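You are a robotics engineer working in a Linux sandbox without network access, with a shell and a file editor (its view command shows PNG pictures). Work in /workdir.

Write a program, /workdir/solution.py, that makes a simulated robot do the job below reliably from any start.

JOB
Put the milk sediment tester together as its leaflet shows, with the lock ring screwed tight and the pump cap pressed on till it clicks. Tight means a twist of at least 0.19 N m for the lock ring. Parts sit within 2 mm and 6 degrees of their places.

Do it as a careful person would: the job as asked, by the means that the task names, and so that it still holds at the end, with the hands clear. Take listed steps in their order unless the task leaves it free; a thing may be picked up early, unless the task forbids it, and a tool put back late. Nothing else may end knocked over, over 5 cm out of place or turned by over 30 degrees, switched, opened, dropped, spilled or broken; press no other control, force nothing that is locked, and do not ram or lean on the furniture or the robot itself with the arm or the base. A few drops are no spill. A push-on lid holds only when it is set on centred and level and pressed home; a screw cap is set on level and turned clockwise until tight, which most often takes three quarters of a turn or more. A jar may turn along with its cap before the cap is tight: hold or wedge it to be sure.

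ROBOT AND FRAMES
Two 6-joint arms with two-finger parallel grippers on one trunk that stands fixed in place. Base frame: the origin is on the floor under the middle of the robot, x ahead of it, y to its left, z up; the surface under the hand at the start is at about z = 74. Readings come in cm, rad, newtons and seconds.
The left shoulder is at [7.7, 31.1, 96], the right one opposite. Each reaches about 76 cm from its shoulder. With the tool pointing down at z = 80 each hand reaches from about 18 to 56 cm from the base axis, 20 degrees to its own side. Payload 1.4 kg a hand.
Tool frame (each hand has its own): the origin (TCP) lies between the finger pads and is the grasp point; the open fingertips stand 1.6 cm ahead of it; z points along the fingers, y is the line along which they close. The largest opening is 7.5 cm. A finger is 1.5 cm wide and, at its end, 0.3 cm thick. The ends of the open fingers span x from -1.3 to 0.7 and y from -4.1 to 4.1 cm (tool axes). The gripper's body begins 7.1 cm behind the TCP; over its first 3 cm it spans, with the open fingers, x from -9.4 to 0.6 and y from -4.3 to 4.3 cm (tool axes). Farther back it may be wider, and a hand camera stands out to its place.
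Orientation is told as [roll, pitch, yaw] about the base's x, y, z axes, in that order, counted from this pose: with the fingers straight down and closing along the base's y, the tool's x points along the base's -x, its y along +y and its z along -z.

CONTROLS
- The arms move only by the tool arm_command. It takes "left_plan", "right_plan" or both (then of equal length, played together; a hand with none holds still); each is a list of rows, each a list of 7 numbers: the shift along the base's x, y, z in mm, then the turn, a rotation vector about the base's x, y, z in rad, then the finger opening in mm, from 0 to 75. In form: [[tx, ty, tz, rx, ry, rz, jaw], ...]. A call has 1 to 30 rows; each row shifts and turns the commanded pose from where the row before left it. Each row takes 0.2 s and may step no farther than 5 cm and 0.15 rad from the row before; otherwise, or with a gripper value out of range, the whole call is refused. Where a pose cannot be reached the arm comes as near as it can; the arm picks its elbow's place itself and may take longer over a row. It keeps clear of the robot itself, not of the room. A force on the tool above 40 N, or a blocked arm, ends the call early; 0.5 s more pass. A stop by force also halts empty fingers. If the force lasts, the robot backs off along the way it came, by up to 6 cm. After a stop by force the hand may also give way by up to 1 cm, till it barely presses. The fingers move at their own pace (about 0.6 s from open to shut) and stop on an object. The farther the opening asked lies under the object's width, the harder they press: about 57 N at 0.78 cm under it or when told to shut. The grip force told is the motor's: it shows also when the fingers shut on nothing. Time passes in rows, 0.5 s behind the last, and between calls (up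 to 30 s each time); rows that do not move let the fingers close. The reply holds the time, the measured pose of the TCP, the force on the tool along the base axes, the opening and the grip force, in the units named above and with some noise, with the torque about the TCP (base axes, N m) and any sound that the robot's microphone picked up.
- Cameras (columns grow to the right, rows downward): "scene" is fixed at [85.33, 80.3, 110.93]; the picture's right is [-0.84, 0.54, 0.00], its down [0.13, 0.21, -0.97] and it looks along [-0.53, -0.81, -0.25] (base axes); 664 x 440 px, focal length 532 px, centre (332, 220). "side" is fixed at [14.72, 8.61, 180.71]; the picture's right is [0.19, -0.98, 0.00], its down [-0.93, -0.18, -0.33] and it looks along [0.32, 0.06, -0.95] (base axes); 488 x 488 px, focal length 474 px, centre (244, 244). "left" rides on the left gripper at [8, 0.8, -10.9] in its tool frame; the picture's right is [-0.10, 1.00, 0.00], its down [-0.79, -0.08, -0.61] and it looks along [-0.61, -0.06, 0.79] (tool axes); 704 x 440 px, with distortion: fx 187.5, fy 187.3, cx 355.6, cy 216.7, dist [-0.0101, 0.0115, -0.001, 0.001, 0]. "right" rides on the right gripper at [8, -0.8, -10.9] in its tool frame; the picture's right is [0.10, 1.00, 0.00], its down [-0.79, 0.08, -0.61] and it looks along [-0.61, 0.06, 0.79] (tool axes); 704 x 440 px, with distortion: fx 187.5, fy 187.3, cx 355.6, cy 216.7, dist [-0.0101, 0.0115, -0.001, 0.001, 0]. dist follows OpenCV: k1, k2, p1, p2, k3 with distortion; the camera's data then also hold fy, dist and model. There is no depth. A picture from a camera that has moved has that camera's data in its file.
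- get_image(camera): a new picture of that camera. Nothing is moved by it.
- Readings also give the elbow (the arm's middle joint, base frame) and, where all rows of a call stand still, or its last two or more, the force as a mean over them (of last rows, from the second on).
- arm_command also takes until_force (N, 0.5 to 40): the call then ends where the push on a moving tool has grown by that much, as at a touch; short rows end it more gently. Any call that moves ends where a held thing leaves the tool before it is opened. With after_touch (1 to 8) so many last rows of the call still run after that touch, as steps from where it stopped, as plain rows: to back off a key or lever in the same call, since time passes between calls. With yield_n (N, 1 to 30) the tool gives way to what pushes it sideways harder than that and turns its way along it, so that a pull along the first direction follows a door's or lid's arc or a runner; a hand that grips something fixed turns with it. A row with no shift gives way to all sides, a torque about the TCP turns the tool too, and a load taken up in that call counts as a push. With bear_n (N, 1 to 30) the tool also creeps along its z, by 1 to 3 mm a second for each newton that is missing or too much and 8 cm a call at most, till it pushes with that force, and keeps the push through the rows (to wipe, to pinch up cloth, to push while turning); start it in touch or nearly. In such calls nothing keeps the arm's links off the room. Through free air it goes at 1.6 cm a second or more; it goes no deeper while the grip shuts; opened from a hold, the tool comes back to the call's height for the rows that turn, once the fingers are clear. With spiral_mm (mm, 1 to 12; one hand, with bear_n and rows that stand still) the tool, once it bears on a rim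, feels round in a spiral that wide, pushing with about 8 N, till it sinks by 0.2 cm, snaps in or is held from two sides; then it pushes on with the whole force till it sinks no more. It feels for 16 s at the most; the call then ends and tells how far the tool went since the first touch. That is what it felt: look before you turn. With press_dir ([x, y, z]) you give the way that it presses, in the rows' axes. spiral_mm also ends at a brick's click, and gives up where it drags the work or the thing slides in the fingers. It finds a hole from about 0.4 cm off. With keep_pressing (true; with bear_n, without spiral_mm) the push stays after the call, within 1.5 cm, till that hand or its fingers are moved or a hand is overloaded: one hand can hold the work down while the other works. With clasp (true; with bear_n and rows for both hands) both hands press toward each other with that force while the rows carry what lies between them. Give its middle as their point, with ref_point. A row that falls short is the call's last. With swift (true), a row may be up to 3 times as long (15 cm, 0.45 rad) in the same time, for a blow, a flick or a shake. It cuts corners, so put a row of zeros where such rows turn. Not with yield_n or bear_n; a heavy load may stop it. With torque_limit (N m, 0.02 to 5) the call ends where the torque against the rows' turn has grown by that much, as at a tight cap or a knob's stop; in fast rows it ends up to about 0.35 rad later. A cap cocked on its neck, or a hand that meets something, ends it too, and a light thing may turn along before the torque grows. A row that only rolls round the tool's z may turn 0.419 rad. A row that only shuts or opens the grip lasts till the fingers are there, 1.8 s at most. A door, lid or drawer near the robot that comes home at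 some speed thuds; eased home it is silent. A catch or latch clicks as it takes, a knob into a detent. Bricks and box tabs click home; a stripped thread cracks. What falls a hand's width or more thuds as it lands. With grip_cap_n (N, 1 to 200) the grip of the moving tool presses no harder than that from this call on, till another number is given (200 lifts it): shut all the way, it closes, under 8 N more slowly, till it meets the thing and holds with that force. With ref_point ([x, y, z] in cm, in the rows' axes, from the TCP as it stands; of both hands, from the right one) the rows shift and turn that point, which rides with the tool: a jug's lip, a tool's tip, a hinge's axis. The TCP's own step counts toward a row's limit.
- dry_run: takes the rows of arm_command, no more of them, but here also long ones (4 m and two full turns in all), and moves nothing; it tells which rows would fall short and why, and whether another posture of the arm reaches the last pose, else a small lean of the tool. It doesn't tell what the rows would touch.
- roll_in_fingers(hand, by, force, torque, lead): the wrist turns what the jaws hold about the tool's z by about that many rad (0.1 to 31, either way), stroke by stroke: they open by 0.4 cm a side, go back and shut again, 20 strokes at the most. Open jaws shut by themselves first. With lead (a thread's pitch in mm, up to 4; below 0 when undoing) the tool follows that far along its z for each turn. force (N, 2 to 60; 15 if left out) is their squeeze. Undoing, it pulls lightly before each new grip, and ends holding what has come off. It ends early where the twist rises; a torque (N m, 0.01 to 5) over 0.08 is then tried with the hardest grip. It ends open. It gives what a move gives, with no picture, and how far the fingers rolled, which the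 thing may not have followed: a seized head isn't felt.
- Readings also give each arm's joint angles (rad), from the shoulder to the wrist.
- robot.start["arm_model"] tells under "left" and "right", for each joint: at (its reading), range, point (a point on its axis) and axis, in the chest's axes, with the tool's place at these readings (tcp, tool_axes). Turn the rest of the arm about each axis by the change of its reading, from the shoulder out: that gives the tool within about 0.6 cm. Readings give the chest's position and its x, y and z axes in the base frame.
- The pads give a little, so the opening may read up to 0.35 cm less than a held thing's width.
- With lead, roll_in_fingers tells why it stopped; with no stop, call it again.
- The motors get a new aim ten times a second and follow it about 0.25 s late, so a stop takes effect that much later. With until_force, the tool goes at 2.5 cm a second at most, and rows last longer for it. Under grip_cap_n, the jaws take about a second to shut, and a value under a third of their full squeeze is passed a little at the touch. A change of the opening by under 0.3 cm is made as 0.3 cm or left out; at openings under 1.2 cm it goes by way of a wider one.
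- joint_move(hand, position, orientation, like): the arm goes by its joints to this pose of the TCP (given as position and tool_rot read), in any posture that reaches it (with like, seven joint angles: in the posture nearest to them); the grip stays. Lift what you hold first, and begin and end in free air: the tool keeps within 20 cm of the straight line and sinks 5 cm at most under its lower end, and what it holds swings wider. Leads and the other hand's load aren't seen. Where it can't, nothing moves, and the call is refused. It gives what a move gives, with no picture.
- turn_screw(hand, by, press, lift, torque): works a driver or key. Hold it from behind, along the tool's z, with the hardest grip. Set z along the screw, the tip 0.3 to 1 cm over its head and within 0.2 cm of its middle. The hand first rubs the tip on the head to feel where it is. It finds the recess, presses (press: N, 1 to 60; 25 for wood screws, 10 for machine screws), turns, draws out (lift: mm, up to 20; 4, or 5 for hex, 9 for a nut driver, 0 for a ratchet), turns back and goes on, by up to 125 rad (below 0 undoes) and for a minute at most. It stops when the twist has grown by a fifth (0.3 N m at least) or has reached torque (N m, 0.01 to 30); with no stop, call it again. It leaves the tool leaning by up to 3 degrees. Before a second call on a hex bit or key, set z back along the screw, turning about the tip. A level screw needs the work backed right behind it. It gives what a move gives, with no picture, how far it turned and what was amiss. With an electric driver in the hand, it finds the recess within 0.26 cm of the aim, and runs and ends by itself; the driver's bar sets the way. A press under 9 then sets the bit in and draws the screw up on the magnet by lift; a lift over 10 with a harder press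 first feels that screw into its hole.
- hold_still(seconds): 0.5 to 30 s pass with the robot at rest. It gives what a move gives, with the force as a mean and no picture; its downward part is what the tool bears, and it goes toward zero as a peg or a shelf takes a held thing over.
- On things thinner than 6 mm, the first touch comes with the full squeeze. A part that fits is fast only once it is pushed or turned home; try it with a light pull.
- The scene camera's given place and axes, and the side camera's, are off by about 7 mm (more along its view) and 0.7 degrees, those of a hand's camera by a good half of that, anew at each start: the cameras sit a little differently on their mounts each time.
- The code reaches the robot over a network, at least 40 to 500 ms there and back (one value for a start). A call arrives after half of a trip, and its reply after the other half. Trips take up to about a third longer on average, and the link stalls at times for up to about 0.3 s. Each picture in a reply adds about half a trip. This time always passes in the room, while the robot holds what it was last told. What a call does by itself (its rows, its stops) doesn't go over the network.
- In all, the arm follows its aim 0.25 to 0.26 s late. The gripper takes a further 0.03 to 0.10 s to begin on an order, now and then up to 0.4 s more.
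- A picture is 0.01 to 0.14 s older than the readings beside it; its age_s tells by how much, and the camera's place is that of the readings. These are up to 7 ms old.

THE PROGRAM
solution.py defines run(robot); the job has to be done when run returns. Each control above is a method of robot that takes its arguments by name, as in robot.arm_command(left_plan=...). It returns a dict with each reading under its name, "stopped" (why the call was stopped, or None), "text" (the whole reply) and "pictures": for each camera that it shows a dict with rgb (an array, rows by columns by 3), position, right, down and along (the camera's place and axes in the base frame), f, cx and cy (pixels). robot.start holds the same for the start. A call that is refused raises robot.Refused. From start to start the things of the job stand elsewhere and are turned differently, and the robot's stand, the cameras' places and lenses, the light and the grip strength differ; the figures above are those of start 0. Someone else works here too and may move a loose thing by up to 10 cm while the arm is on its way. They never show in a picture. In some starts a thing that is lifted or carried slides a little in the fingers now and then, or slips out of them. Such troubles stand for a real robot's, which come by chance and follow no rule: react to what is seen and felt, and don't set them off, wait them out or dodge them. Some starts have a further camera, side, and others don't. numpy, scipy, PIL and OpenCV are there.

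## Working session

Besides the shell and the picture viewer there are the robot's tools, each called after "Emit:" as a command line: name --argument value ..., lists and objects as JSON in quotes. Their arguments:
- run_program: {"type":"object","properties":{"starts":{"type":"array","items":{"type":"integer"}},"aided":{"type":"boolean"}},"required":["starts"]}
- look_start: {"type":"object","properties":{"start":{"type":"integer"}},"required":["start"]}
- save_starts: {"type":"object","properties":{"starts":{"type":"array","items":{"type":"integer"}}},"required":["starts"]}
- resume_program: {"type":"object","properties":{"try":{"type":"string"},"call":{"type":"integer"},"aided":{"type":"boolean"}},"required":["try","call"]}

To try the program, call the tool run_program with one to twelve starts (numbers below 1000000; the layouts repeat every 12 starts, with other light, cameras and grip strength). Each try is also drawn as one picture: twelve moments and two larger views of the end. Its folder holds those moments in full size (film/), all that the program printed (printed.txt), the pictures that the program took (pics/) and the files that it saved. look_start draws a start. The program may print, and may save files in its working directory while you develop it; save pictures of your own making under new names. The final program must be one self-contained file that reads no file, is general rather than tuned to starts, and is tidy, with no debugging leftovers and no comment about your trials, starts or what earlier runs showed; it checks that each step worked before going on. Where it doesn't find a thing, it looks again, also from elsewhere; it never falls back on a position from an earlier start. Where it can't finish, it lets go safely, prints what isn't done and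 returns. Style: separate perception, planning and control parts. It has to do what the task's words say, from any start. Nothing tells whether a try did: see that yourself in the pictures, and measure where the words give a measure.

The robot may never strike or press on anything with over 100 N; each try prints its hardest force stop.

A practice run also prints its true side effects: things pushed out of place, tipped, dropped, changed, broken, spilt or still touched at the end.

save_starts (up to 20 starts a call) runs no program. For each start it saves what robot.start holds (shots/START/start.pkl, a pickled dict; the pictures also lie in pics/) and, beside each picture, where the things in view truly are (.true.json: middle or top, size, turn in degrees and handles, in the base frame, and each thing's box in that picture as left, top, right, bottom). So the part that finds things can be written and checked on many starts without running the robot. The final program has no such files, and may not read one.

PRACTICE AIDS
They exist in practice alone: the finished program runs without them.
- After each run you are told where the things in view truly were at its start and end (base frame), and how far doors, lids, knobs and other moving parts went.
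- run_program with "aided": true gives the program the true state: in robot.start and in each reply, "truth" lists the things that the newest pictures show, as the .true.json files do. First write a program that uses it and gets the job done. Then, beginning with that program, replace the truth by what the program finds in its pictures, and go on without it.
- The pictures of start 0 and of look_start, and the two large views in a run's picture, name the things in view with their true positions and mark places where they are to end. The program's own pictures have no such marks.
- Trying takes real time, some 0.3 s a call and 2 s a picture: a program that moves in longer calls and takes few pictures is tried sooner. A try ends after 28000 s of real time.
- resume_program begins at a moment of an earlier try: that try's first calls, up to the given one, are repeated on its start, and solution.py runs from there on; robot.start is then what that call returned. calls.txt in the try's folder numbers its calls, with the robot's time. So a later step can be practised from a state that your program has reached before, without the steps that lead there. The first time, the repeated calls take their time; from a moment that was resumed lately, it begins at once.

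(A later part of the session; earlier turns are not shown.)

```bash
cd /workdir; cat src/e_find.py src/e_state.py
```

```text
# ======================================================================================
# Perception: finding the foot and the parts
# ======================================================================================

class Colour:
    """A colour as logarithms of red/green, blue/green and brightness, each relative to the bench's."""

    def __init__(self, usual, spread):
        self.usual, self.spread = np.array(usual), np.array(spread)

    def likeness(self, view, X, shaded=False):
        rgb = (view.sample(view.project(X), method=cv2.INTER_LINEAR) + 1) / view.bench_colour
        found = np.log(np.stack([rgb[..., 0] / rgb[..., 1], rgb[..., 2] / rgb[..., 1], rgb.mean(-1)], -1))
        miss = (found - self.usual) / self.spread
        if shaded:
            miss = 0.6 * np.dstack([miss[..., 0], miss[..., 1], miss[..., 2].clip(min=0)])[0]
        return np.exp(-0.125 * (miss ** 2).sum(-1) ** 2)

    def votes(self, views, X, scene=(), shaded=False):
        """How alike the views that see each point find it, from 0 to 1."""
        seen = np.array([view.sees(X, scene) for view in views])
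        return (np.array([self.likeness(view, X, shaded) for view in views]) * seen).sum(0) / (seen.sum(0) + 0.5)


TEAL = Colour((-0.42, 0.14, -0.55), (0.2, 0.08, 0.5))
WHITE = Colour((0.17, 0.09, 0.45), (0.06, 0.05, 0.24))
GLASSY = Colour((0.15, 0.09, 0.3), (0.06, 0.05, 0.3))
CREAM = Colour((0.2, -0.02, 0.53), (0.06, 0.045, 0.18))
BLUE = Colour((-0.45, 0.92, -0.7), (0.45, 0.35, 0.7))
BRASS = Colour((0.32, -1.25, -0.6), (0.17, 0.55, 0.9))
RED = Colour((1.15, -0.1, -0.5), (0.3, 0.2, 0.6))


def spread_axes(tilts, count):
    """Directions at these tilts from upright, count of them for each."""
    tilt, heading = combinations(deg(tilts), np.arange(count) * 2 * np.pi / count)
    return level(heading) * np.sin(tilt)[:, None] + np.outer(np.cos(tilt), UP)


class Part(Body):
    """A loose part of the tester; its pose is None while it is not known."""

    def __init__(self, name, shape, seat, grip, gates, colour, core, clarity, usual_axes=(UP,)):
        super().__init__(shape, None)
        self.name, self.grip, self.gates, self.colour, self.usual_axes = name, grip, gates, colour, usual_axes
        self.seat = seat  # how high over the bench its foot is in the finished tester
        self.core = core  # (r, z) of the circle on which its colour shows best
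        self.clarity = clarity  # the agreement that its edges usually reach
        self.probes = core[0] * level(np.arange(12) * np.pi / 6) + core[1] * UP
        self.symmetric = shape in (SIEVE, SEAL, PAD)
        self.in_hand = None  # its pose in the tool's frame, while it is held
        self.last_seen = None  # where to begin a search for it

    @property
    def middle(self):
        return self.pose.apply(UP * self.shape.height / 2)

    def posed(self, core_middle, axis):
        return Body(self.shape, Pose(core_middle - self.core[1] * axis, rot_between(UP, axis)))

    def merit(self, views, body, scene, shaded=False):
        """How well the pictures bear out that the part is this body: about 1 if so, under 0.5 if not."""
        edges = agreement(views, body, scene)[0] / self.clarity
        colour = self.colour.votes(views, body.pose.apply(self.probes), scene, shaded).mean()
        return min(edges, 1.2) * (1 if self.shape is SIEVE else min(0.3 + 2.5 * colour, 1))  # the sieve mirrors the room


def parts_in_order():
    """The parts in the order in which the leaflet has them fitted."""
    return [
        Part("drain insert", INSERT, 5.8, Grip(4.48, 8, 0.55, 1.35, 30, 0.3), [Gate(FOOT, NECK_TOP, 1.2)], WHITE, (1.6, 1.8), 0.57),
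        Part("sieve disc", SIEVE, 7.7, Grip(3.46, 5, 0.3, 0.5, 30), [Gate(INSERT, 2.3, 0.4)], WHITE, (1, 0.6), 0.6),
        Part("seal ring", SEAL, 8.1, Grip(4.48, 3, 0.55, 0.4, 30), [Gate(SIEVE, 1.0, 0.6)], BLUE, (2.03, 0.7), 0.68),
        Part("filter pad", PAD, 8.7, Grip(3.35, 1, 0.3, 0.05, 25), [Gate(SEAL, 1.4, 0)], CREAM, (1, 0.25), 0.85),
        Part("tester barrel", BARREL, 9.1, Grip(3.7, 10, 0.9, 6, 45, 7), [Gate(SEAL, 1.4, 0.4, 0.1)], GLASSY, (1.8, 0.5), 0.32),
        Part("lock ring", LOCK, 6.05, Grip(5.7, 20, 0.9, 2.9, 57, 2.9),
             [Gate(BARREL, 10, 1.5, 0.2), Gate(BARREL, 10, 1.5, 0.08, 4), Gate(BARREL, 0.65, 1, 0.1), Gate(FOOT, NECK_TOP, 0.35)],
             BRASS, (2.5, 2.5), 0.78),
        Part("pump cap", CAP, 18.0, Grip(4.8, 40, 0.9, 0, 60, 5.9), [Gate(BARREL, 10, 0.95, 0.08)], RED, (1.5, 5.63), 0.62, spread_axes([90], 24)),
    ]


def lowest(body):
    """The height of a turned body's lowest point."""
    rims = np.array([(r, z) for r, *ends in body.shape.drums for z in ends])
    rise = body.pose.axis[2]
    heights = rims[:, 1] * rise - rims[:, 0] * np.sqrt(max(1 - rise ** 2, 0))
    if body.shape.ball:
        heights = np.append(heights, body.shape.ball[1] * rise - body.shape.ball[0])
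    return body.pose.p[2] + heights.min()


def colour_spots(views, colour, radius, area, heights, scene, count):
    """The likeliest middles of a circle of this colour. area: (pose, half sizes) of a level rectangle."""
    step, (frame, half) = 0.3, area
    ticks = [np.arange(-h, h + step, step) for h in half]
    flat = frame.apply(np.array(combinations(*ticks, [0.0])).T) * (1, 1, 0)
    seen = np.array([view.sees(flat + UP * np.mean(heights)) for view in views])
    r = step * np.hypot(*np.meshgrid(*[np.arange(-18, 19)] * 2))
    circle, round_it = (np.exp(-0.5 * ((r - at) / 0.3) ** 2) for at in (radius, radius + 1.7))
    spots = []
    for z in heights:
        X = flat + UP * z
        votes = (np.array([colour.likeness(view, X) for view in views]) * seen).sum(0) / (seen.sum(0) + 1)
        merit = cv2.filter2D((votes ** 2).reshape(len(ticks[0]), -1), -1, circle / circle.sum() - 1.5 * round_it / round_it.sum())
        peaks = np.flatnonzero((merit >= cv2.dilate(merit, np.ones((5, 5)))) & (merit > 0.003))
        spots += [(merit.flat[k], X[k]) for k in peaks]
    chosen = []
    for _, spot in sorted(spots, key=lambda s: -s[0]):
        if len(chosen) < count and all(norm(spot - other) > 1.8 for other in chosen) and all(b.gap(spot) > 0.1 for b in scene):
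            chosen.append(spot)
    return chosen


def best_views(views, point, scene, count):
    """The views that show the surroundings of a point largest and clearest."""
    X = point + lattice(1.5, 1.5)
    worth = np.array([view.sees(X, scene).mean() ** 2 / norm(view.pose.p - point) for view in views])
    return [views[k] for k in np.argsort(-worth)[:count] if worth[k] > 0]


def slide_to_best(views, bodies, shifts, scene=()):
    """Move each body by the shift at which the pictures agree most with it; gives the best bodies first."""
    scores = []
    for body in bodies:
        score = agreement(views, body, scene, shifts)[0]
        body.pose = body.pose.shifted(shifts[score.argmax()])
        scores.append(score.max())
    return [bodies[k] for k in np.argsort(scores)[::-1]]


def find_foot(views):
    """The tester's foot and its tray, or None."""
    flat = np.eye(3)[:2]
    for spot in colour_spots(views, TEAL, 3.2, (Pose((52, 0, 0)), (26, 40)), [BENCH + 3.5], (), 4):
        near = best_views(views, spot, (), 8)
        turns = heading_of(spot) + deg(np.arange(-90, 90, 5))
        guesses = [Body(FOOT, Pose((*spot[:2], BENCH), axis_rot(2, turn))) for turn in turns]
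        guesses = slide_to_best(near, guesses, lattice(2.1, 0.3, flat))[:3]
        for foot in guesses:
            fit(near, [foot], [foot.believe(1, (0.01, 0.01, 0.1))], (4, 3, 2))
        foot = max(guesses, key=lambda guess: agreement(near, guess)[0])
        if agreement(near, foot)[0] > 0.4:
            sides = [Body(TRAY, foot.pose @ Pose(R=axis_rot(2, turn)) @ TRAY_BESIDE_FOOT) for turn in (0, np.pi)]
            tray = slide_to_best(views, sides, lattice(2.1, 0.3, flat), [foot])[0]
            fit(views, [tray], [tray.believe(1, (0.01, 0.01, 0.1))], (3, 2), [foot])
            foot.pose = foot.pose @ Pose(R=axis_rot(2, np.pi * sides.index(tray)))
            return foot, tray
    return None


def find_leaflet(points, foot):
    """The board that leans behind the foot, from spots on its print, with the space behind it. Or None."""
    P = foot.pose.local(points)
    P = P[(P[:, 0] > 6) & (P[:, 0] < 45) & (np.abs(P[:, 1]) < 45) & (P[:, 2] > 1) & (P[:, 2] < 32)]
    turns, leans = combinations(deg(np.arange(-30, 31, 1.5)), deg(np.arange(0, 50, 1.5)))
    axes = axis_rot(2, turns) @ axis_rot(1, leans)
    counts = np.array([np.convolve(np.histogram(P @ R[:, 0], 250, (0, 50))[0], np.ones(3), "same") for R in axes])
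    k, depth = np.unravel_index(counts.argmax(), counts.shape)
    on = P @ axes[k]
    on = on[np.abs(on[:, 0] - 0.2 * (depth + 0.5)) < 0.5]
    if len(on) < 30:
        return None
    left, right = np.percentile(on[:, 1], (2, 98))
    depth = np.median(on[:, 0])
    board = Block((8, max(right - left + 6, 2 * LEAFLET_WIDTH - (right - left) - 6), 32), 0.1, 0)
    return Body(board, foot.pose @ Pose(R=axes[k]) @ Pose((depth + 4, (left + right) / 2, depth * np.tan(leans[k]) - 1)))


def find_part(part, views, area, scene, hints=(), heights=()):
    """Search the area for the part, first in its usual attitude and then in any. Gives (merit, pose)."""
    anyhow = np.vstack([UP, spread_axes([25], 6), spread_axes([48, 68, 90], 12)])
    if not part.symmetric:
        anyhow = np.vstack([anyhow, -anyhow[:-12]])
    usual = -lowest(part.posed(np.zeros(3), part.usual_axes[0]))
    spots = colour_spots(views, part.colour, part.core[0], area, BENCH + np.array([usual, 2.5, *heights]), scene, 8)
    best = 0, None
    for axes, tried in ((part.usual_axes, spots), (anyhow, [*hints, *spots[:3]])):
        for spot in tried:
            near = best_views(views, spot, scene, 6)
            guesses = slide_to_best(near, [part.posed(spot, axis) for axis in axes], lattice(1.05, 0.35), scene) if near else []
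            for body in guesses[:3]:
                fit(near, [body], [body.believe(1, 0.15)], (3, 2, 1.5), scene)
                if lowest(body) > BENCH - 0.5 and all(other.gap(body.pose.apply(UP * body.shape.height / 2)) > 0 for other in scene):
                    best = max(best, (part.merit(near, body, scene), body.pose), key=lambda b: b[0])
            if best[0] > 0.8:
                return best
    return best


# ======================================================================================
# Perception: keeping track of the work place
# ======================================================================================

class WorkPlace:
    """What is known of the bench, kept up to date from the hands' pictures."""
    RESTS = BENCH + np.array([0, 0.68, 0.83, 2.2, 4.41])  # heights of what a loose part may lie on
    SURE = 0.75  # the merit from which a part counts as found

    def __init__(self):
        self.parts, self.stack = parts_in_order(), []
        self.foot = self.tray = self.leaflet = None

    @property
    def things(self):
        return [self.foot, self.tray, *(part for part in self.parts if part.pose is not None)]

    @property
    def area(self):
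        return self.foot.pose @ Pose((-2, 0, 0)), (20, 38)

    def others(self, part):
        return [thing for thing in self.things if thing is not part]

    def thing(self, shape):
        return next(thing for thing in self.things if thing.shape is shape)

    def seat_of(self, part):
        return self.foot.pose.shifted(UP * part.seat)

    def calibrate(self, views):
        """Learn the arms' errors from what the views share, and find the foot, its tray and the leaflet."""
        errors = list({id(view.errors): view.errors for view in views}.values())
        matches = [m for m in (Matches(a, b, 0.25) for a, b in itertools.combinations(views, 2)) if len(m) >= 12]
        for _ in range(8):
            solve_step([*views, *errors], [*matches, *views])
        found = find_foot(views)
        if found is None:
            return False
        for body in found:
            body.believe((5, 5, 0.02), (0.001, 0.001, 0.1), Pose((*body.pose.p[:2], BENCH), axis_rot(2, heading_of(body.pose.R[:, 0]))))
        fit(views, found, [*views, *errors, *found], (3, 2, 2, 1.5), factors=[*matches, *views])
        for one in errors:
            one.keep()
        self.foot, self.tray = found
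        self.leaflet = find_leaflet(np.vstack([m.points() for m in matches]), self.foot)
        return True

    def register(self, views, free=(), reaches=(3, 2, 1.5), learn=False):
        """Refine the views by the foot and what stands on it, together with the free bodies."""
        errors = [view.errors for view in views if learn]
        fixed = [body for body in (self.foot, self.tray, *self.stack) if body not in free]
        fit(views, [*fixed, *free], [*views, *errors, *free], reaches, self.things, views)
        for one in errors:
            one.keep()
        for view in views:
            view.errors.note_play(view)

    def search(self, part, views, hints=()):
        """Look for a part all over the work place; tells whether it was found."""
        scene = [thing for thing in (*self.others(part), self.leaflet) if thing is not None]
        if part.shape is SIEVE:
            hints = [*hints, *self.tray.pose.apply([(x, 0, 2.2) for x in (0, 2, -2, 3.5, -3.5)])]
        merit, pose = find_part(part, views, self.area, scene, hints)
        part.pose = pose if merit > self.SURE else None
        return merit, pose

    def expect_at_rest(self, part):
        """Take as the prior of a loose part that it lies flat on something, where it nearly does."""
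        if part.symmetric and part.pose.axis[2] < -0.3:
            part.pose = part.pose.turned(rot(np.pi * part.pose.R[:, 0]), part.middle)
        plumb = np.sign(part.pose.axis[2]) * UP
        flat = angle_between(part.pose.axis, plumb) < deg(9)
        if flat:
            part.pose = part.pose.turned(rot_between(part.pose.axis, plumb), part.middle)
        drops = lowest(part) - self.RESTS
        drop = drops[np.abs(drops).argmin()]
        if abs(drop) < 0.4:
            part.pose = part.pose.shifted(-drop * UP)
        part.believe((0.5, 0.5, 0.03 if abs(drop) < 0.4 and flat else 0.1), 0.004 if flat else 0.04)

    def track(self, part, views, reach=0.6, learn=False):
        """Follow up a loose part near where it was; tells whether it is there."""
        before, scene = part.pose, self.others(part)
        self.register(views, reaches=(4, 2))
        slide_to_best(views, [part], lattice(reach, 0.15, np.eye(3)[:2]), scene)
        self.expect_at_rest(part)
        self.register(views, [part], learn=learn)
        if part.merit(views, part, scene, shaded=True) > 0.55:
            return True
        part.pose = before
        return False

    def track_held(self, part, views):
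        """Measure a held part and the top of the stack; the first view is that of the hand that holds it."""
        scene = self.others(part)
        part.pose = views[0].tool @ part.in_hand
        self.register(views, reaches=(4, 2))
        part.pose = views[0].tool @ part.in_hand
        shifted = agreement(views, part, scene)[0] < 0.7 * part.clarity
        if shifted:
            slide_to_best(views, [part], lattice(0.45, 0.15), scene)
        if shifted or len(views) > 1:
            self.register(views, [part.believe(0.15, 0.03), *self.stack[-2:]])
            part.in_hand = views[0].tool.inverse @ part.pose
        return part.merit(views, part, scene, shaded=True)

    def add_to_stack(self, part):
        """Take it that a part sits level on the stack, about where it was measured."""
        offset = (part.pose.p - self.seat_of(part).p) * (1, 1, part.shape in (LOCK, CAP))
        part.pose = self.seat_of(part).shifted(offset)
        self.stack.append(part.believe((0.03, 0.03, 0.01), 0.008 if part.shape is BARREL else 0.002))

    def inspect(self, part, views, height):
        """Measure a part that was let go on the stack, where its foot should be at this height."""
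        scene, part.pose = self.others(part), None
        self.register(views, reaches=(4, 2))
        seat = self.foot.pose.shifted(UP * height)
        guesses = [Body(part.shape, seat.shifted(UP * rise)) for rise in (0, 0.4, 0.8, 1.2)]
        guesses += [Body(part.shape, Pose(seat.p + 0.4 * UP, rot_between(UP, axis))) for axis in spread_axes([12], 6)]
        for body in guesses:
            slide_to_best(views, [body], lattice(0.3, 0.15), scene)
            fit(views, [body], [body.believe(0.15, 0.05)], (2, 1.5), scene)
        merits = [part.merit(views, body, scene, shaded=True) for body in guesses]
        part.pose = guesses[int(np.argmax(merits))].pose
        return max(merits)
```

```bash
cd /workdir; cat src/f_plan.py
```

```text
# ======================================================================================
# Planning: clearances, routes, grasps and viewpoints
# ======================================================================================

def box_body(frame, low, high):
    low, high = np.array(low, float), np.array(high, float)
    return Body(Block(high - low, 0.1, 0), frame @ Pose((*(low + high)[:2] / 2, low[2])))


TRUNK = box_body(Pose(), (-30, -50, 0), (12, 50, 91))


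def obstacles(place, but=None):
    """The known things, and the room that is left to whatever stands beside and behind the work place."""
    if place.foot is None:
        return [TRUNK]
    frame = place.foot.pose
    beside = [((-40, 39, 0), (40, 99, 10)), ((-40, -99, 0), (40, -39, 10)), ((-40, -99, 0), (40, -50, 35)),
              ((15, 33, 0), (60, 99, 28)), ((15, -99, 0), (60, -33, 28))]
    spout = box_body(frame, (4, -1, 1.8), (6.6, 1, 3.6))
    behind = place.leaflet or box_body(frame, (12, -33, 0), (60, 33, 28))
    return [TRUNK, spout, behind, *(box_body(frame, *box) for box in beside), *place.others(but)]


class ArmBulk:
    """An arm as an obstacle for the other one, with the berth that the robot itself keeps."""
    HAND = np.array([(-1, 0, -1, 4), (-3.5, 0, -6, 6), (-4.4, 0, -12, 5.5), (-4.4, 0, -17, 4.5), (2.5, 0, -11, 3), (8.5, 0, -11.8, 2.5)])
    BERTH = 1.5

    def __init__(self, hand, joints):
        tools = hand.errors.tool(np.atleast_2d(joints))
        links, radii = hand.arm.link_spheres(np.atleast_2d(joints) + hand.errors.values[:6])
        self.middles = np.concatenate([tools.apply(self.HAND[:, :3]), links], 1).reshape(-1, 3)
        self.radii = np.tile(np.r_[self.HAND[:, 3], radii], len(links)) + self.BERTH

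    def gap(self, X):
        return (cdist(X.reshape(-1, 3), self.middles) - self.radii).min(1).reshape(X.shape[:-1])


def surface_points(shape):
    round_it = level(np.arange(10) * np.pi / 5)
    rings = [r * round_it + UP * z for r, z0, z1 in shape.drums for z in np.linspace(z0, z1, 2 + int((z1 - z0) / 2))]
    if shape.ball:
        rings.append(UP * shape.ball[1] + shape.ball[0] * spread_axes([20, 55, 90], 8))
    return np.vstack(rings)


class Space:
    """The room that an arm has, with its fingers at one opening and perhaps a part in them."""

    def __init__(self, hand, obstacles, opening, load=None, floor=BENCH):
        self.arm, self.errors, self.obstacles, self.floor = hand.arm, hand.errors, obstacles, floor
        self.spheres = Gripper(opening).spheres
        if load is not None:
            self.spheres = np.vstack([self.spheres, np.pad(load.in_hand.apply(surface_points(load.shape)), ((0, 0), (0, 1)))])

    def gaps(self, q):
        """For each row of joint angles, the gap at each sphere of the hand and the arm."""
        links, radii = self.arm.link_spheres(q + self.errors.values[:6])
        X = np.concatenate([self.errors.tool(q).apply(self.spheres[:, :3]), links], 1)
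        return np.min([X[..., 2] - self.floor, *(body.gap(X) for body in self.obstacles)], 0) - np.r_[self.spheres[:, 3], radii]

    def clearance(self, q):
        return self.gaps(q).min(1)

    def span(self, a, b):
        """About how far the hand travels between two sets of joint angles."""
        return norm((a - b) * (45, 45, 35, 25, 20, 10), axis=-1)


def plan_route(space, start, goal, margin=2.0):
    """Joint angles to pass, in straight lines, on a short and clear way to the goal."""
    ends = space.errors.tool(np.array([start, goal]))
    rise, back, end = combinations([0, 3, 7, 13, 20], [0, 6, 13], [0, 1])
    vias = ends[end].shifted(np.outer(rise, UP) + back[:, None] * unit((space.arm.base - ends.p[end]) * (1, 1, 0)))
    swivel, reach, tilt = combinations(np.linspace(start[0], goal[0], 3), [24, 34], deg([10, 40]))
    homes = Pose(space.arm.base + reach[:, None] * level(swivel) + UP * (BENCH + 26), tool_axes(swivel, tilt))
    nodes = np.vstack([space.errors.readings_for(vias[rise + back > 0]), space.errors.readings_for(homes)])
    nodes = np.vstack([start, goal, nodes[space.arm.leeway(nodes) > deg(2)]])
    at_ends = space.clearance(nodes[:2]) - 0.2

    def clear(q):
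        growing = [gap + 0.15 * space.span(q, at) for gap, at in zip(at_ends, nodes)]
        return space.clearance(q) >= np.minimum(margin, np.minimum(*growing))

    nodes = nodes[clear(nodes)]
    costs, checked = space.span(nodes[:, None], nodes) + 4, set()
    while True:
        lengths, before = dijkstra(costs, indices=0, return_predecessors=True)
        if not np.isfinite(lengths[1]):
            raise Failure("there is no clear way for the arm")
        path = [1]
        while path[0]:
            path.insert(0, before[path[0]])
        legs = [leg for leg in zip(path, path[1:]) if leg not in checked]
        if not legs:
            return nodes[path[1:]]
        for a, b in legs:
            checked.add((a, b))
            if not clear(np.linspace(nodes[a], nodes[b], 2 + int(costs[a, b] / 1.5))).all():
                costs[a, b] = costs[b, a] = np.inf
                break


def way_out(tool):
    """The direction in which open fingers leave a part."""
    return unit(UP - tool.axis)


def access(tools, rise):
    """Shifts from a tool's pose at a part along the ways in and out: with open fingers, and up with the part."""
    return [0 * UP, 3 * way_out(tools), 6 * way_out(tools), *np.outer(np.linspace(3, rise, 1 + int(rise / 5)), UP)]


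def awkwardness(space, tools, shifts, allowance=0.15):
    """How ill each pose suits the arm, counting the poses shifted from it too; infinite if it won't do."""
    q = np.array([space.errors.readings_for(tools.shifted(shift)) for shift in shifts])
    leeway = space.arm.leeway(q).min(0)
    cost = 3 * (1 - leeway / deg(16)).clip(min=0) ** 2 + 0.5 * (q[0, :, 4] - np.pi / 2) ** 2 + 0.15 * q[0, :, 5] ** 2
    cost[(leeway < deg(3)) | (tools.apply(space.spheres[:, :3])[..., 2].min(1) < space.floor - allowance)] = np.inf
    tips = np.flatnonzero(space.spheres[:, 2] > -0.5)
    near, far = np.full((2, len(cost)), 9.0)
    for stage in q:
        rows = np.flatnonzero(np.isfinite(cost))
        gaps = space.gaps(stage[rows])
        near[rows] = np.minimum(near[rows], gaps[:, tips].min(1))
        far[rows] = np.minimum(far[rows], np.delete(gaps, tips, 1).min(1))
        cost[np.minimum(near, far) < -allowance] = np.inf
    return cost + 6 * (0.25 - near).clip(min=0) + 3 * (1 - far / 1.2).clip(min=0) ** 2


class Holds:
    """The ways to hold a part: tool poses in its frame, by kind (rows) and by azimuth (columns)."""
    ANGLES = deg([-90, -75, -60, -45, -30, -20, -10, 0, 10, 20, 25, 30, 35, 40, 45, 50, 53, 56, 59, 62, 66, 70, 75, 80, 90])
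    INVERTED_ANGLES = deg([-78, -66, -55, -45, -35, 0, 20, 30, 40, 50, 56, 66, 78])
    AZIMUTHS = deg(np.arange(0, 360, 10))

    def __init__(self, part):
        grip, shape = part.grip, part.shape
        self.opening = min(grip.width + 1.5, 7.5)
        tools, angles = [self.tools_at(self.ANGLES, grip.depth, grip.low)], [self.ANGLES]
        if grip.low_inverted is not None:
            inverted = Pose(UP * shape.height, axis_rot(0, np.pi))
            tools.append(inverted @ self.tools_at(self.INVERTED_ANGLES, grip.depth, grip.low_inverted))
            angles.append(np.pi - self.INVERTED_ANGLES)
        self.tools = Pose(np.concatenate([t.p for t in tools]), np.concatenate([t.R for t in tools]))
        spheres = Gripper(self.opening).spheres
        room = (shape.gap(self.tools[:, 0].apply(spheres[:, :3])) - spheres[:, 3]).min(1)
        self.costs = np.where(room > 0, ((np.concatenate(angles) - deg(grip.angle)) / deg(25)) ** 2, np.inf)

    @classmethod
    def tools_at(cls, angles, depth, low, azimuths=None):
        azimuths = cls.AZIMUTHS if azimuths is None else azimuths
        angle, azimuth = np.meshgrid(angles, azimuths, indexing="ij")
        inset = np.where(angle > 0, np.maximum(depth, 0.6 * np.cos(angle) ** 2), 0.6)
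        point = Gripper.CORNER - inset[..., None] * (1, 0, 0) - (0, 0, depth)
        height = low + depth * np.cos(angle) + inset * np.abs(np.sin(angle))
        R = tool_axes(azimuth, angle)
        return Pose(height[..., None] * UP - times(R, point), R)

    def rate(self, space, pose, rise, kinds=None):
        """The awkwardness of each hold with the part at this pose, where it must also move up by rise."""
        costs = np.full(self.tools.p.shape[:2], np.inf)
        kinds = np.isfinite(self.costs if kinds is None else self.costs + kinds)
        tools = pose @ self.tools[kinds]
        tools = Pose(tools.p.reshape(-1, 3), tools.R.reshape(-1, 3, 3))
        costs[kinds] = (awkwardness(space, tools, access(tools, rise)) + 4 * tools.R[:, 2, 1] ** 2).reshape(-1, len(self.AZIMUTHS))
        return costs


@dataclasses.dataclass
class Transfer:
    """One carry of a part: by which hand, how held, and to its seat or else to a stage."""
    hand: object
    opening: float
    hold: Pose
    stage: Pose


def entry_rise(place, part):
    """How far over its seat a part begins its way down."""
    gate = part.gates[0]
    return place.thing(gate.mate).pose.p[2] + gate.height + 2.5 - place.seat_of(part).p[2]


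def crowding(hand, tools):
    """A cost for tool poses at the tester that leave the other hand no good view from the side."""
    wanted = heading_of(tools.p - hand.arm.base) - hand.side * deg(15)
    return 2 * wrapped(heading_of(tools.R[..., 1]) - np.pi / 2 - wanted) ** 2


def plan_transfer(place, part, hands):
    """The best way to take a part to its seat or, if there is none, to a spot from which there is."""
    holds, seat = Holds(part), place.seat_of(part)
    spaces = [Space(hand, obstacles(place, but=part), holds.opening) for hand in hands]
    picks = np.array([holds.rate(space, part.pose, 3) for space in spaces])
    seats = np.array([holds.rate(space, seat, entry_rise(place, part)) for space in spaces])
    for hand, costs in zip(hands, seats):
        costs += crowding(hand, (seat @ holds.tools))

    def best(starts, ends, stage=None):
        costs = starts.min(2) + ends.min(2) + holds.costs * (1 if stage is None else 0.1)
        h, kind = np.unravel_index(costs.argmin(), costs.shape)
        return costs[h, kind], Transfer(hands[h], holds.opening, holds.tools[kind, starts[h, kind].argmin()], stage)

    if not np.isfinite(seats.min()):
        raise Failure("no hand can reach its seat")
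    cost, transfer = best(picks, seats)
    cost -= seats.min()
    if cost > 6:
        useful = np.minimum(picks.min(2), seats.min(2))
        for stage in stages(place, part, hands):
            there = np.array([holds.rate(space, stage, 3, kinds) for space, kinds in zip(spaces, useful)])
            first_cost, first = best(picks, there, stage)
            total = 0.5 * first_cost + best(there, seats)[0] - seats.min() + 4 + 0.02 * norm(stage.p - part.pose.p)
            if total < cost:
                cost, transfer = total, first
    if not np.isfinite(cost):
        raise Failure("there is no way to take hold of it")
    return transfer


def plan_setting(space, hand, part, goals, rise):
    """The tool pose that best sets a held part at one of the goals, turned anyhow about its own axis."""
    spins = Pose(np.zeros((72, 3)), axis_rot(2, deg(np.arange(0, 360, 5))))
    options = [goal @ spins @ part.in_hand.inverse for goal in goals]
    tools = Pose(np.vstack([o.p for o in options]), np.vstack([o.R for o in options]))
    costs = awkwardness(space, tools, access(tools, rise), 0.35) + 4 * tools.R[:, 2, 1] ** 2 + crowding(hand, tools)
    if not np.isfinite(costs.min()):
        raise Failure("it can't be set down as it is held")
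    return tools[costs.argmin()]


def free_spots(place, part):
    """Spots on the bench with room for the part and a hand round it, the roomiest first."""
    spots = place.foot.pose.apply(np.array(combinations(np.arange(-14, 3, 2), np.arange(-26, 27, 2), [0])).T)
    room = np.min([body.gap(spots + UP * z) for body in obstacles(place, but=part) for z in (0.3, 2.5)], 0)
    order = np.argsort(-np.minimum(room, 9) + 0.05 * norm(spots - part.pose.p, axis=1))
    return spots[order][room[order] > part.shape.radius + 2]


def stages(place, part, hands):
    """Poses in which the part could be laid down for a new hold."""
    spots = free_spots(place, part)
    for hand in hands:
        near = spots[np.abs(norm((spots - hand.arm.base)[:, :2], axis=1) - 36) < 6]
        for spot in near[:1]:
            radial = heading_of(spot - hand.arm.base)
            for axis in (UP, *level(radial + deg([0, 45, -45, 90, -90, 180]))):
                if axis[2] or part.shape.height > 2:
                    body = Body(part.shape, Pose(spot - 0.5 * part.shape.height * axis, rot_between(UP, axis)))
                    yield body.pose.shifted(UP * (BENCH - lowest(body)))


def plan_viewpoint(space, probe, targets, scene, distances, elevations, across=None):
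    """Joint angles from which the hand's camera sees the targets well; if asked, at right angles to a heading."""
    azimuth, elevation, distance, pan, dip = combinations(deg(np.arange(-135, 136, 15)), deg(elevations), distances,
                                                          deg([-40, -20, 0, 20, 40]), deg([12, 26]))
    eyes = targets.mean(0) + distance[:, None] * (np.outer(np.sin(elevation), UP) - np.cos(elevation)[:, None] * level(azimuth))
    R = tool_axes(azimuth + pan, np.pi / 2 - elevation - dip)
    tools = Pose(eyes - R @ space.errors.mount.p, R)
    q = space.errors.readings_for(tools)
    leeway = space.arm.leeway(q)
    cost = 0.12 * distance + 2 * np.abs(elevation - deg(elevations[0])) + (1 - leeway / deg(15)).clip(min=0) ** 2 + 0.3 * (q[:, 4] - np.pi / 2) ** 2
    if across is not None:
        cost += 3 * np.cos(azimuth - across) ** 2
    order = np.argsort(cost)
    order = order[leeway[order] > deg(4)]
    order = order[space.clearance(q[order]) > 1.5][:40]
    if not len(order):
        raise Failure("there is no place to look from")
    for k in order:
        probe.pose = tools[k] @ space.errors.mount
        cost[k] += 4 * (1 - probe.sees(targets, scene).mean())
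    return q[order[cost[order].argmin()]]


def plan_strokes(place, ring, hands):
    """The hand for screwing the ring, and its poses along a stroke with the ring at z = 0."""
    headings, best = deg(np.arange(130, -131, -5)), (np.inf,)
    for hand, tilt in itertools.product(hands, deg([63, 66, 69])):
        space = Space(hand, obstacles(place, but=ring), 7.5)
        tools = Holds.tools_at([tilt], 0.9, 2.7, headings)[0].shifted(place.foot.pose.p)
        costs = awkwardness(space, tools.shifted(UP * ring.seat), [0 * UP, UP])
        for count in (21, 17, 13, 9):
            worst = np.lib.stride_tricks.sliding_window_view(costs, count).max(1)
            k = worst.argmin()
            best = min(best, (worst[k] + 40 / count, hand, tools[k:k + count]), key=lambda option: option[0])
    if not np.isfinite(best[0]):
        raise Failure("there is no room to turn it")
    return best[1:]
```

```bash
cd /workdir; cat src/g_control.py; cat w/hooks.py
```

```text
# ======================================================================================
# Control: the robot's hands
# ======================================================================================

STILL = np.zeros(6)


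class Link:
    """The line to the robot. It keeps the latest readings and what has been heard."""

    def __init__(self, robot):
        self.robot, self.readings, self.sounds = robot, robot.start, []

    def call(self, name, **arguments):
        try:
            reply = getattr(self.robot, name)(**arguments)
        except self.robot.Refused as refusal:
            raise Failure(f"the robot refused {name}: {refusal}") from None
        self.sounds += [line for line in reply["text"].splitlines() if line.startswith("heard")]
        if "left_position" in reply:
            self.readings = reply
        return reply

    def rest(self, seconds=0.5):
        self.call("hold_still", seconds=seconds)

    def tool(self, name):
        roll, pitch, yaw = self.readings[name + "_tool_rot"]
        return Pose(self.readings[name + "_position"], tool_axes(yaw, -pitch, roll))


def paced(arm, curve, speed):
    """Joint angles for the rows of a move along a curve that starts and ends gently; speed is in cm a row."""
    curve = np.vstack([np.linspace(a, b, 6, endpoint=False) for a, b in zip(curve, curve[1:])] + [curve[-1]])
    tools = arm.forward(curve)
    steps = np.array([tools[k + 1].minus(tools[k]) for k in range(len(curve) - 1)])
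    effort = np.maximum(norm(steps[:, :3], axis=1) / speed, norm(steps[:, 3:], axis=1) / min(0.11, 0.06 * speed))
    effort = np.r_[0, np.cumsum(effort + 1e-9)]
    n = int(np.ceil(effort[-1])) + (2 if effort[-1] > 2 else 0)
    pace = np.minimum(np.minimum(np.arange(n) + 1, n - np.arange(n)), 3)
    at = np.r_[0, np.cumsum(pace)] / pace.sum() * effort[-1]
    return np.stack([np.interp(at, effort, joint) for joint in curve.T], 1)


class Hand:
    """One arm with its gripper and camera. Poses are true ones; joints are as the robot reads them."""
    BACKLASH = deg([0.18, 0, 0, 0, 0.2, 0])  # how far a link trails its motor
    SLIM = 1.5  # the opening at which idle fingers are least in the way

    def __init__(self, link, name):
        start = link.readings
        self.link, self.name, self.side = link, name, 1 if name == "left" else -1
        self.arm = Arm(start["arm_model"][name], np.array(start["chest position"]))
        self.first_shot = start["pictures"][name], link.tool(name), self.opening
        self.stated_mount = link.tool(name).inverse @ View(start["pictures"][name]).pose
        self.errors = ArmErrors(self.arm, self.stated_mount)
        self.jaw, self.slack = 7.5, np.zeros(6)
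        self.motors, self.heeded = self.arm.inverse(link.tool(name)), start
        self.other = self.load = None

    def reading(self, what):
        return np.array(self.link.readings[f"{self.name}_{what}"], float)

    @property
    def opening(self):
        return float(self.reading("opening"))

    def heed(self, tool):
        """Take in a new reading of the tool's pose."""
        motors = self.arm.inverse(tool)
        self.slack = (self.slack + motors - self.motors).clip(-self.BACKLASH, self.BACKLASH)
        self.motors, self.heeded = motors, self.link.readings

    @property
    def joints(self):
        if self.heeded is not self.link.readings:
            self.heed(self.link.tool(self.name))
        return self.motors - self.slack

    @property
    def pose(self):
        return self.errors.tool(self.joints)

    def picture(self):
        picture = self.link.call("get_image", camera=self.name)["pictures"][self.name]
        self.heed(self.link.tool(self.name))
        self.heed(View(picture).pose @ self.stated_mount.inverse)
        return picture

    def view(self, picture=None):
        other = Body(Gripper(self.other.opening), self.other.pose)
        return HandView(picture or self.picture(), self.errors, self.joints, Gripper(self.opening), [other])

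    def calibrate_camera(self):
        self.set_jaw(self.SLIM)
        self.errors.mount = camera_mount([self.first_shot, (self.picture(), self.arm.forward(self.motors), self.opening)])

    def command(self, steps, **options):
        """Shift and turn the commanded pose by these steps. Gives the reason of a stop, if there is one."""
        rows = [[*(10 * step[:3]).tolist(), *step[3:].tolist(), 10 * self.jaw] for step in np.array(steps)]
        for first in range(0, len(rows), 30):
            stopped = self.link.call("arm_command", **{self.name + "_plan": rows[first:first + 30]}, **options)["stopped"]
            if stopped:
                return stopped

    def steps(self, curve, speed):
        poses = self.arm.forward(paced(self.arm, curve, speed))
        return [poses[k + 1].minus(poses[k]) for k in range(len(poses.p) - 1)]

    def run_free(self, steps):
        """Make a move on which nothing should stop the hand, and in which it should keep what it holds."""
        stopped = self.command([*steps, STILL, STILL])
        if self.load is not None and not self.holds(self.load):
            raise Failure("it slipped out of the fingers")
        if stopped:
            raise Failure(f"the {self.name} arm was stopped: {stopped}")

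    def move(self, curve, speed=3.0):
        self.run_free(self.steps(np.vstack([self.joints, curve]), speed))

    def glide(self, goal, speed=1.0):
        """Move the tool to a pose in a straight line."""
        start = self.pose
        step = goal.minus(start)
        shares = np.linspace(0, 1, 2 + int(norm(step[:3]) / 2))[1:]
        self.move([self.errors.readings_for(start.stepped(share * step)) for share in shares], speed)

    def settle(self, goal, tolerance):
        """Correct the command, against the joints' friction and sag, until the readings show the tool at the goal."""
        for _ in range(7):
            miss = goal.minus(self.pose)
            askew = norm(miss[3:]) > 0.014
            if norm(miss[:3]) > 0.8 or norm(miss[3:]) > 0.05:
                self.glide(goal)
            elif askew or (np.abs(miss[:3]) > tolerance).any():
                self.run_free([miss * np.repeat([0.85, askew], 3)])
            else:
                break

    def sink(self, goal, preload=0.8):
        """Step down to a point, keeping over it. Gives how far the command is left under the tool."""
        top, lag = self.pose.p[2], 0.0
        while lag < preload and self.pose.p[2] > goal[2] + 0.03:
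            here = self.pose.p
            step = min(0.15 + 0.3 * max(top - here[2], 0), 0.6, here[2] - goal[2] + 0.08)
            self.run_free([np.r_[0.7 * (goal - here)[:2], -step, 0, 0, 0]])
            lag += step - (here[2] - self.pose.p[2])
        return lag

    def ease(self, lag):
        if lag > 0.25:
            self.run_free([np.r_[UP * (lag - 0.25), 0, 0, 0]])

    def await_fingers(self):
        for _ in range(10):
            before = self.opening
            self.link.rest()
            if abs(self.opening - before) < 0.03:
                break

    def set_jaw(self, opening):
        opening = float(min(opening, 7.5))
        if abs(opening - self.jaw) > 0.01:
            options = {"grip_cap_n": 20} if opening < self.jaw else {}
            self.jaw = opening
            self.command([STILL] * 3, **options)
            self.await_fingers()

    def shut(self, force):
        self.jaw = 0.0
        self.command([STILL] * 5, grip_cap_n=force)
        self.await_fingers()

    def holds(self, part):
        return -0.45 < self.opening - part.grip.width < 0.35
# development hooks, executed in the namespace of the solution
import pickle as _pk, io as _io, time as _time, os as _os, traceback as _tb
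np.set_printoptions(precision=2,suppress=True,linewidth=200)
_G=globals()
class _P(_pk.Pickler):
    def persistent_id(s,o):
        if isinstance(o,type) and _G.get(o.__name__) is o: return ('g',o.__name__)
        if id(o) in _CONST: return ('g',_CONST[id(o)])
        if isinstance(o,np.ndarray) and o.ndim==3 and o.shape[0]>300:
            return ('pic',_PICS.get(_sig(o))) if o.dtype==np.uint8 else ('drop',0)
        if o is _S.get('robot') and o is not None: return ('robot',0)
    def reducer_override(s,o):
        if isinstance(o,Gripper): return Gripper,(o.half*2,)
        if isinstance(o,View): return _new,(type(o),),{k:v for k,v in o.__dict__.items() if k not in('image','field','features')}
        if type(o).__name__ in _G and _G[type(o).__name__] is type(o): return _new,(type(o),),o.__dict__
        return NotImplemented
def _new(c): return object.__new__(c)
class _U(_pk.Unpickler):
    def persistent_load(s,p):
        if p[0]=='g': return _G[p[1]]
        if p[0]=='pic': return cv2.imread(p[1])[:,:,::-1].copy() if p[1] else None
        if p[0]=='robot': return _S.get('robot')
_CONST={id(v):k for k,v in list(_G.items()) if isinstance(v,(Turned,Group,Colour)) or k=='_new'}
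_PICS={};_S={'truth':{},'calls':0,'n':0}
def _sig(a): return hash(a[::16,::16].tobytes())
def _dumps(o): f=_io.BytesIO();_P(f).dump(o);return f.getvalue()
def _loads(b): return _U(_io.BytesIO(b)).load()
def _log(*a):
    print('[%d %.0fs]'%(_S['calls'],_S['A'].link.readings['time']),*a,flush=True)
def _err(part):
    t=_S['truth'].get(part.name)
    if t is None or part.pose is None: return ''
    P=_S['A'].place;s=' est-true %s tilt %.0f/%s'%(np.round((part.middle-t['centre']-_S.get('bias',0))*10,1),np.degrees(angle_between(part.pose.axis,UP)),t.get('tilt'))
    return s
def _wrap(cls,name,after=None,snap=False,before=None):
    f=getattr(cls,name)
    def g(self,*a,**k):
        if before: before(self,*a,**k)
        if snap:
            _S['n']+=1;_pk.dump((_S['n'],name,_dumps((self,a,k)),dict(_S['truth'])),_S['snap']);_S['snap'].flush()
        r=f(self,*a,**k)
        if after: after(r,self,*a,**k)
        return r
    setattr(cls,name,g)
def _install_hooks():
    def call(r,link,name,**k):
        _S['calls']+=1
        for t in r.get('truth') or []: _S['truth'][t['name']]=t
        if name=='get_image':
            c=k['camera'];_os.makedirs('im',exist_ok=True);fn=_os.path.abspath('im/%d_%s.png'%(_S['calls'],c));rgb=r['pictures'][c]['rgb'];cv2.imwrite(fn,rgb[:,:,::-1],[cv2.IMWRITE_PNG_COMPRESSION,1]);_PICS[_sig(rgb)]=fn
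        if r.get('stopped'): _log('STOP',r['stopped'])
        for l in r['text'].splitlines():
            if l.startswith('heard'): _log(l)
        _pk.dump((_S['calls'],name,k,{a:b for a,b in r.items() if a not in('pictures','truth','text')}),_S['rec'])
    _wrap(Link,'call',call)
    def off(P,part): return '%s'%np.round((part.pose.p-P.seat_of(part).p)*10,1)
    _wrap(WorkPlace,'calibrate',lambda r,P,v:_log('#%d calibrate'%_S['n'],r and P.foot.pose.p,P.leaflet is not None),True)
    _wrap(WorkPlace,'search',lambda r,P,p,v,*a:_log('#%d search'%_S['n'],p.name,len(v),'%.2f'%r[0],r[1] and r[1].p,_err(p)),True)
    _wrap(WorkPlace,'track',lambda r,P,p,v,*a,**k:_log('#%d track'%_S['n'],p.name,r,'%.2f'%p.merit(v,p,P.others(p),True),_err(p)),True)
    def held(r,P,p,v):
        t=_S['truth'].get(p.name);tr=''
        if t: tr='true off %s'%np.round((np.array(t['centre'])-UP*(p.shape.height/2+p.seat)-_S['foot'](P))*10,1)
        _log('#%d held'%_S['n'],p.name[:6],'%.2f'%r,'off',off(P,p),'tilt %.1f/%s'%(np.degrees(angle_between(p.pose.axis,UP)),t and t.get('tilt')),tr if len(v)>1 else _err(p),'in hand',p.in_hand.p)
    _wrap(WorkPlace,'track_held',held,True)
    _wrap(WorkPlace,'inspect',held if 0 else lambda r,P,p,v,h:held(r,P,p,v),True)
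    def foot(P):
        c=P.foot.pose.p.copy()
        if abs(heading_of(P.foot.pose.R[:,0]))<0.1: c[:2]=np.round(c[:2])
        return c
    _S['foot']=foot
    def tr(r,*a):
        g=a[1].pose@r.hold;_log('PLAN',a[1].name,r.hand.name,'hd %.0f tilt %.0f'%(np.degrees(heading_of(g.R[:,1]))-90,np.degrees(angle_between(g.axis,-UP))),'stage',r.stage and r.stage.p)
    f=_G['plan_transfer']
    def pt(*a): r=f(*a);tr(r,*a);return r
    _G['plan_transfer']=pt
    _wrap(Hand,'shut',lambda r,h,f:_log('shut',h.name,h.opening,*(['ring %.2f'%(_S['A'].place.parts[5].pose.p[2]-BENCH)] if h.load is None else [])))
    def ck(A,part,*a):
        tag='%s%s'%(part.name.split()[0],'F' if a else '');_log('==== checkpoint',tag)
        open('ck_%s.pkl'%tag,'wb').write(_pk.dumps((_dumps(A),_S['calls'],_S['truth'],_PICS)))
    _wrap(Assembler,'install',before=ck);_wrap(Assembler,'fasten',before=ck)
    if '_extra_hooks' in _G: _extra_hooks()
def _run(robot,resume=None):
    _install_hooks();_S.update(robot=robot,snap=open('snaps.pkl','wb'),rec=open('rec.pkl','wb'));t0=_time.time()
    for t in robot.start.get('truth') or []: _S['truth'][t['name']]=t
    if resume:
        b,_S['calls'],tr,pics=_pk.load(open(resume,'rb'));_PICS.update(pics);_S['truth']={**tr,**_S['truth']};A=_loads(b)
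        for h in A.hands: _PICS[_sig(h.first_shot[0]['rgb'])]=[v for v in pics.values() if v.endswith('0_%s.png'%h.name)][0]
        fresh={p.name:p for p in parts_in_order()}
        for p in A.place.parts:
            for k in('grip','gates','clarity','core','probes','colour'): setattr(p,k,getattr(fresh[p.name],k))
        A.survey=lambda:None;inst,fast=A.install,A.fasten;done=list(A.place.stack)
        A.install=lambda p:None if p in done else inst(p)
        A.fasten=lambda p,a:None if p in done[:-1] or (p in done and not resume.endswith('F.pkl')) else fast(p,a)
    else:
        _os.makedirs('im',exist_ok=True)
        for c in HANDS:
            fn=_os.path.abspath('im/0_%s.png'%c);rgb=robot.start['pictures'][c]['rgb'];cv2.imwrite(fn,rgb[:,:,::-1]);_PICS[_sig(rgb)]=fn
        A=Assembler(robot)
    _S['A']=A
    if resume:
        _d=A.__dict__;keep={k:_d.pop(k) for k in('survey','install','fasten')}
        cls=Assembler;oi,of=cls.install,cls.fasten
        cls.survey=lambda s:None
        cls.install=lambda s,p:None if p in done else oi(s,p)
        cls.fasten=lambda s,p,a:None if p in done[:-1] or (p in done and not resume.endswith('F.pkl')) else of(s,p,a)
    try: A.run()
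    except _Done: pass
    except Exception: _tb.print_exc(file=__import__('sys').stdout)
    _S['rec'].flush();_log('END real %.0fs cpu %.0fs stack %d'%(_time.time()-t0,_time.process_time(),len(A.place.stack)))
class _Done(BaseException): pass
```

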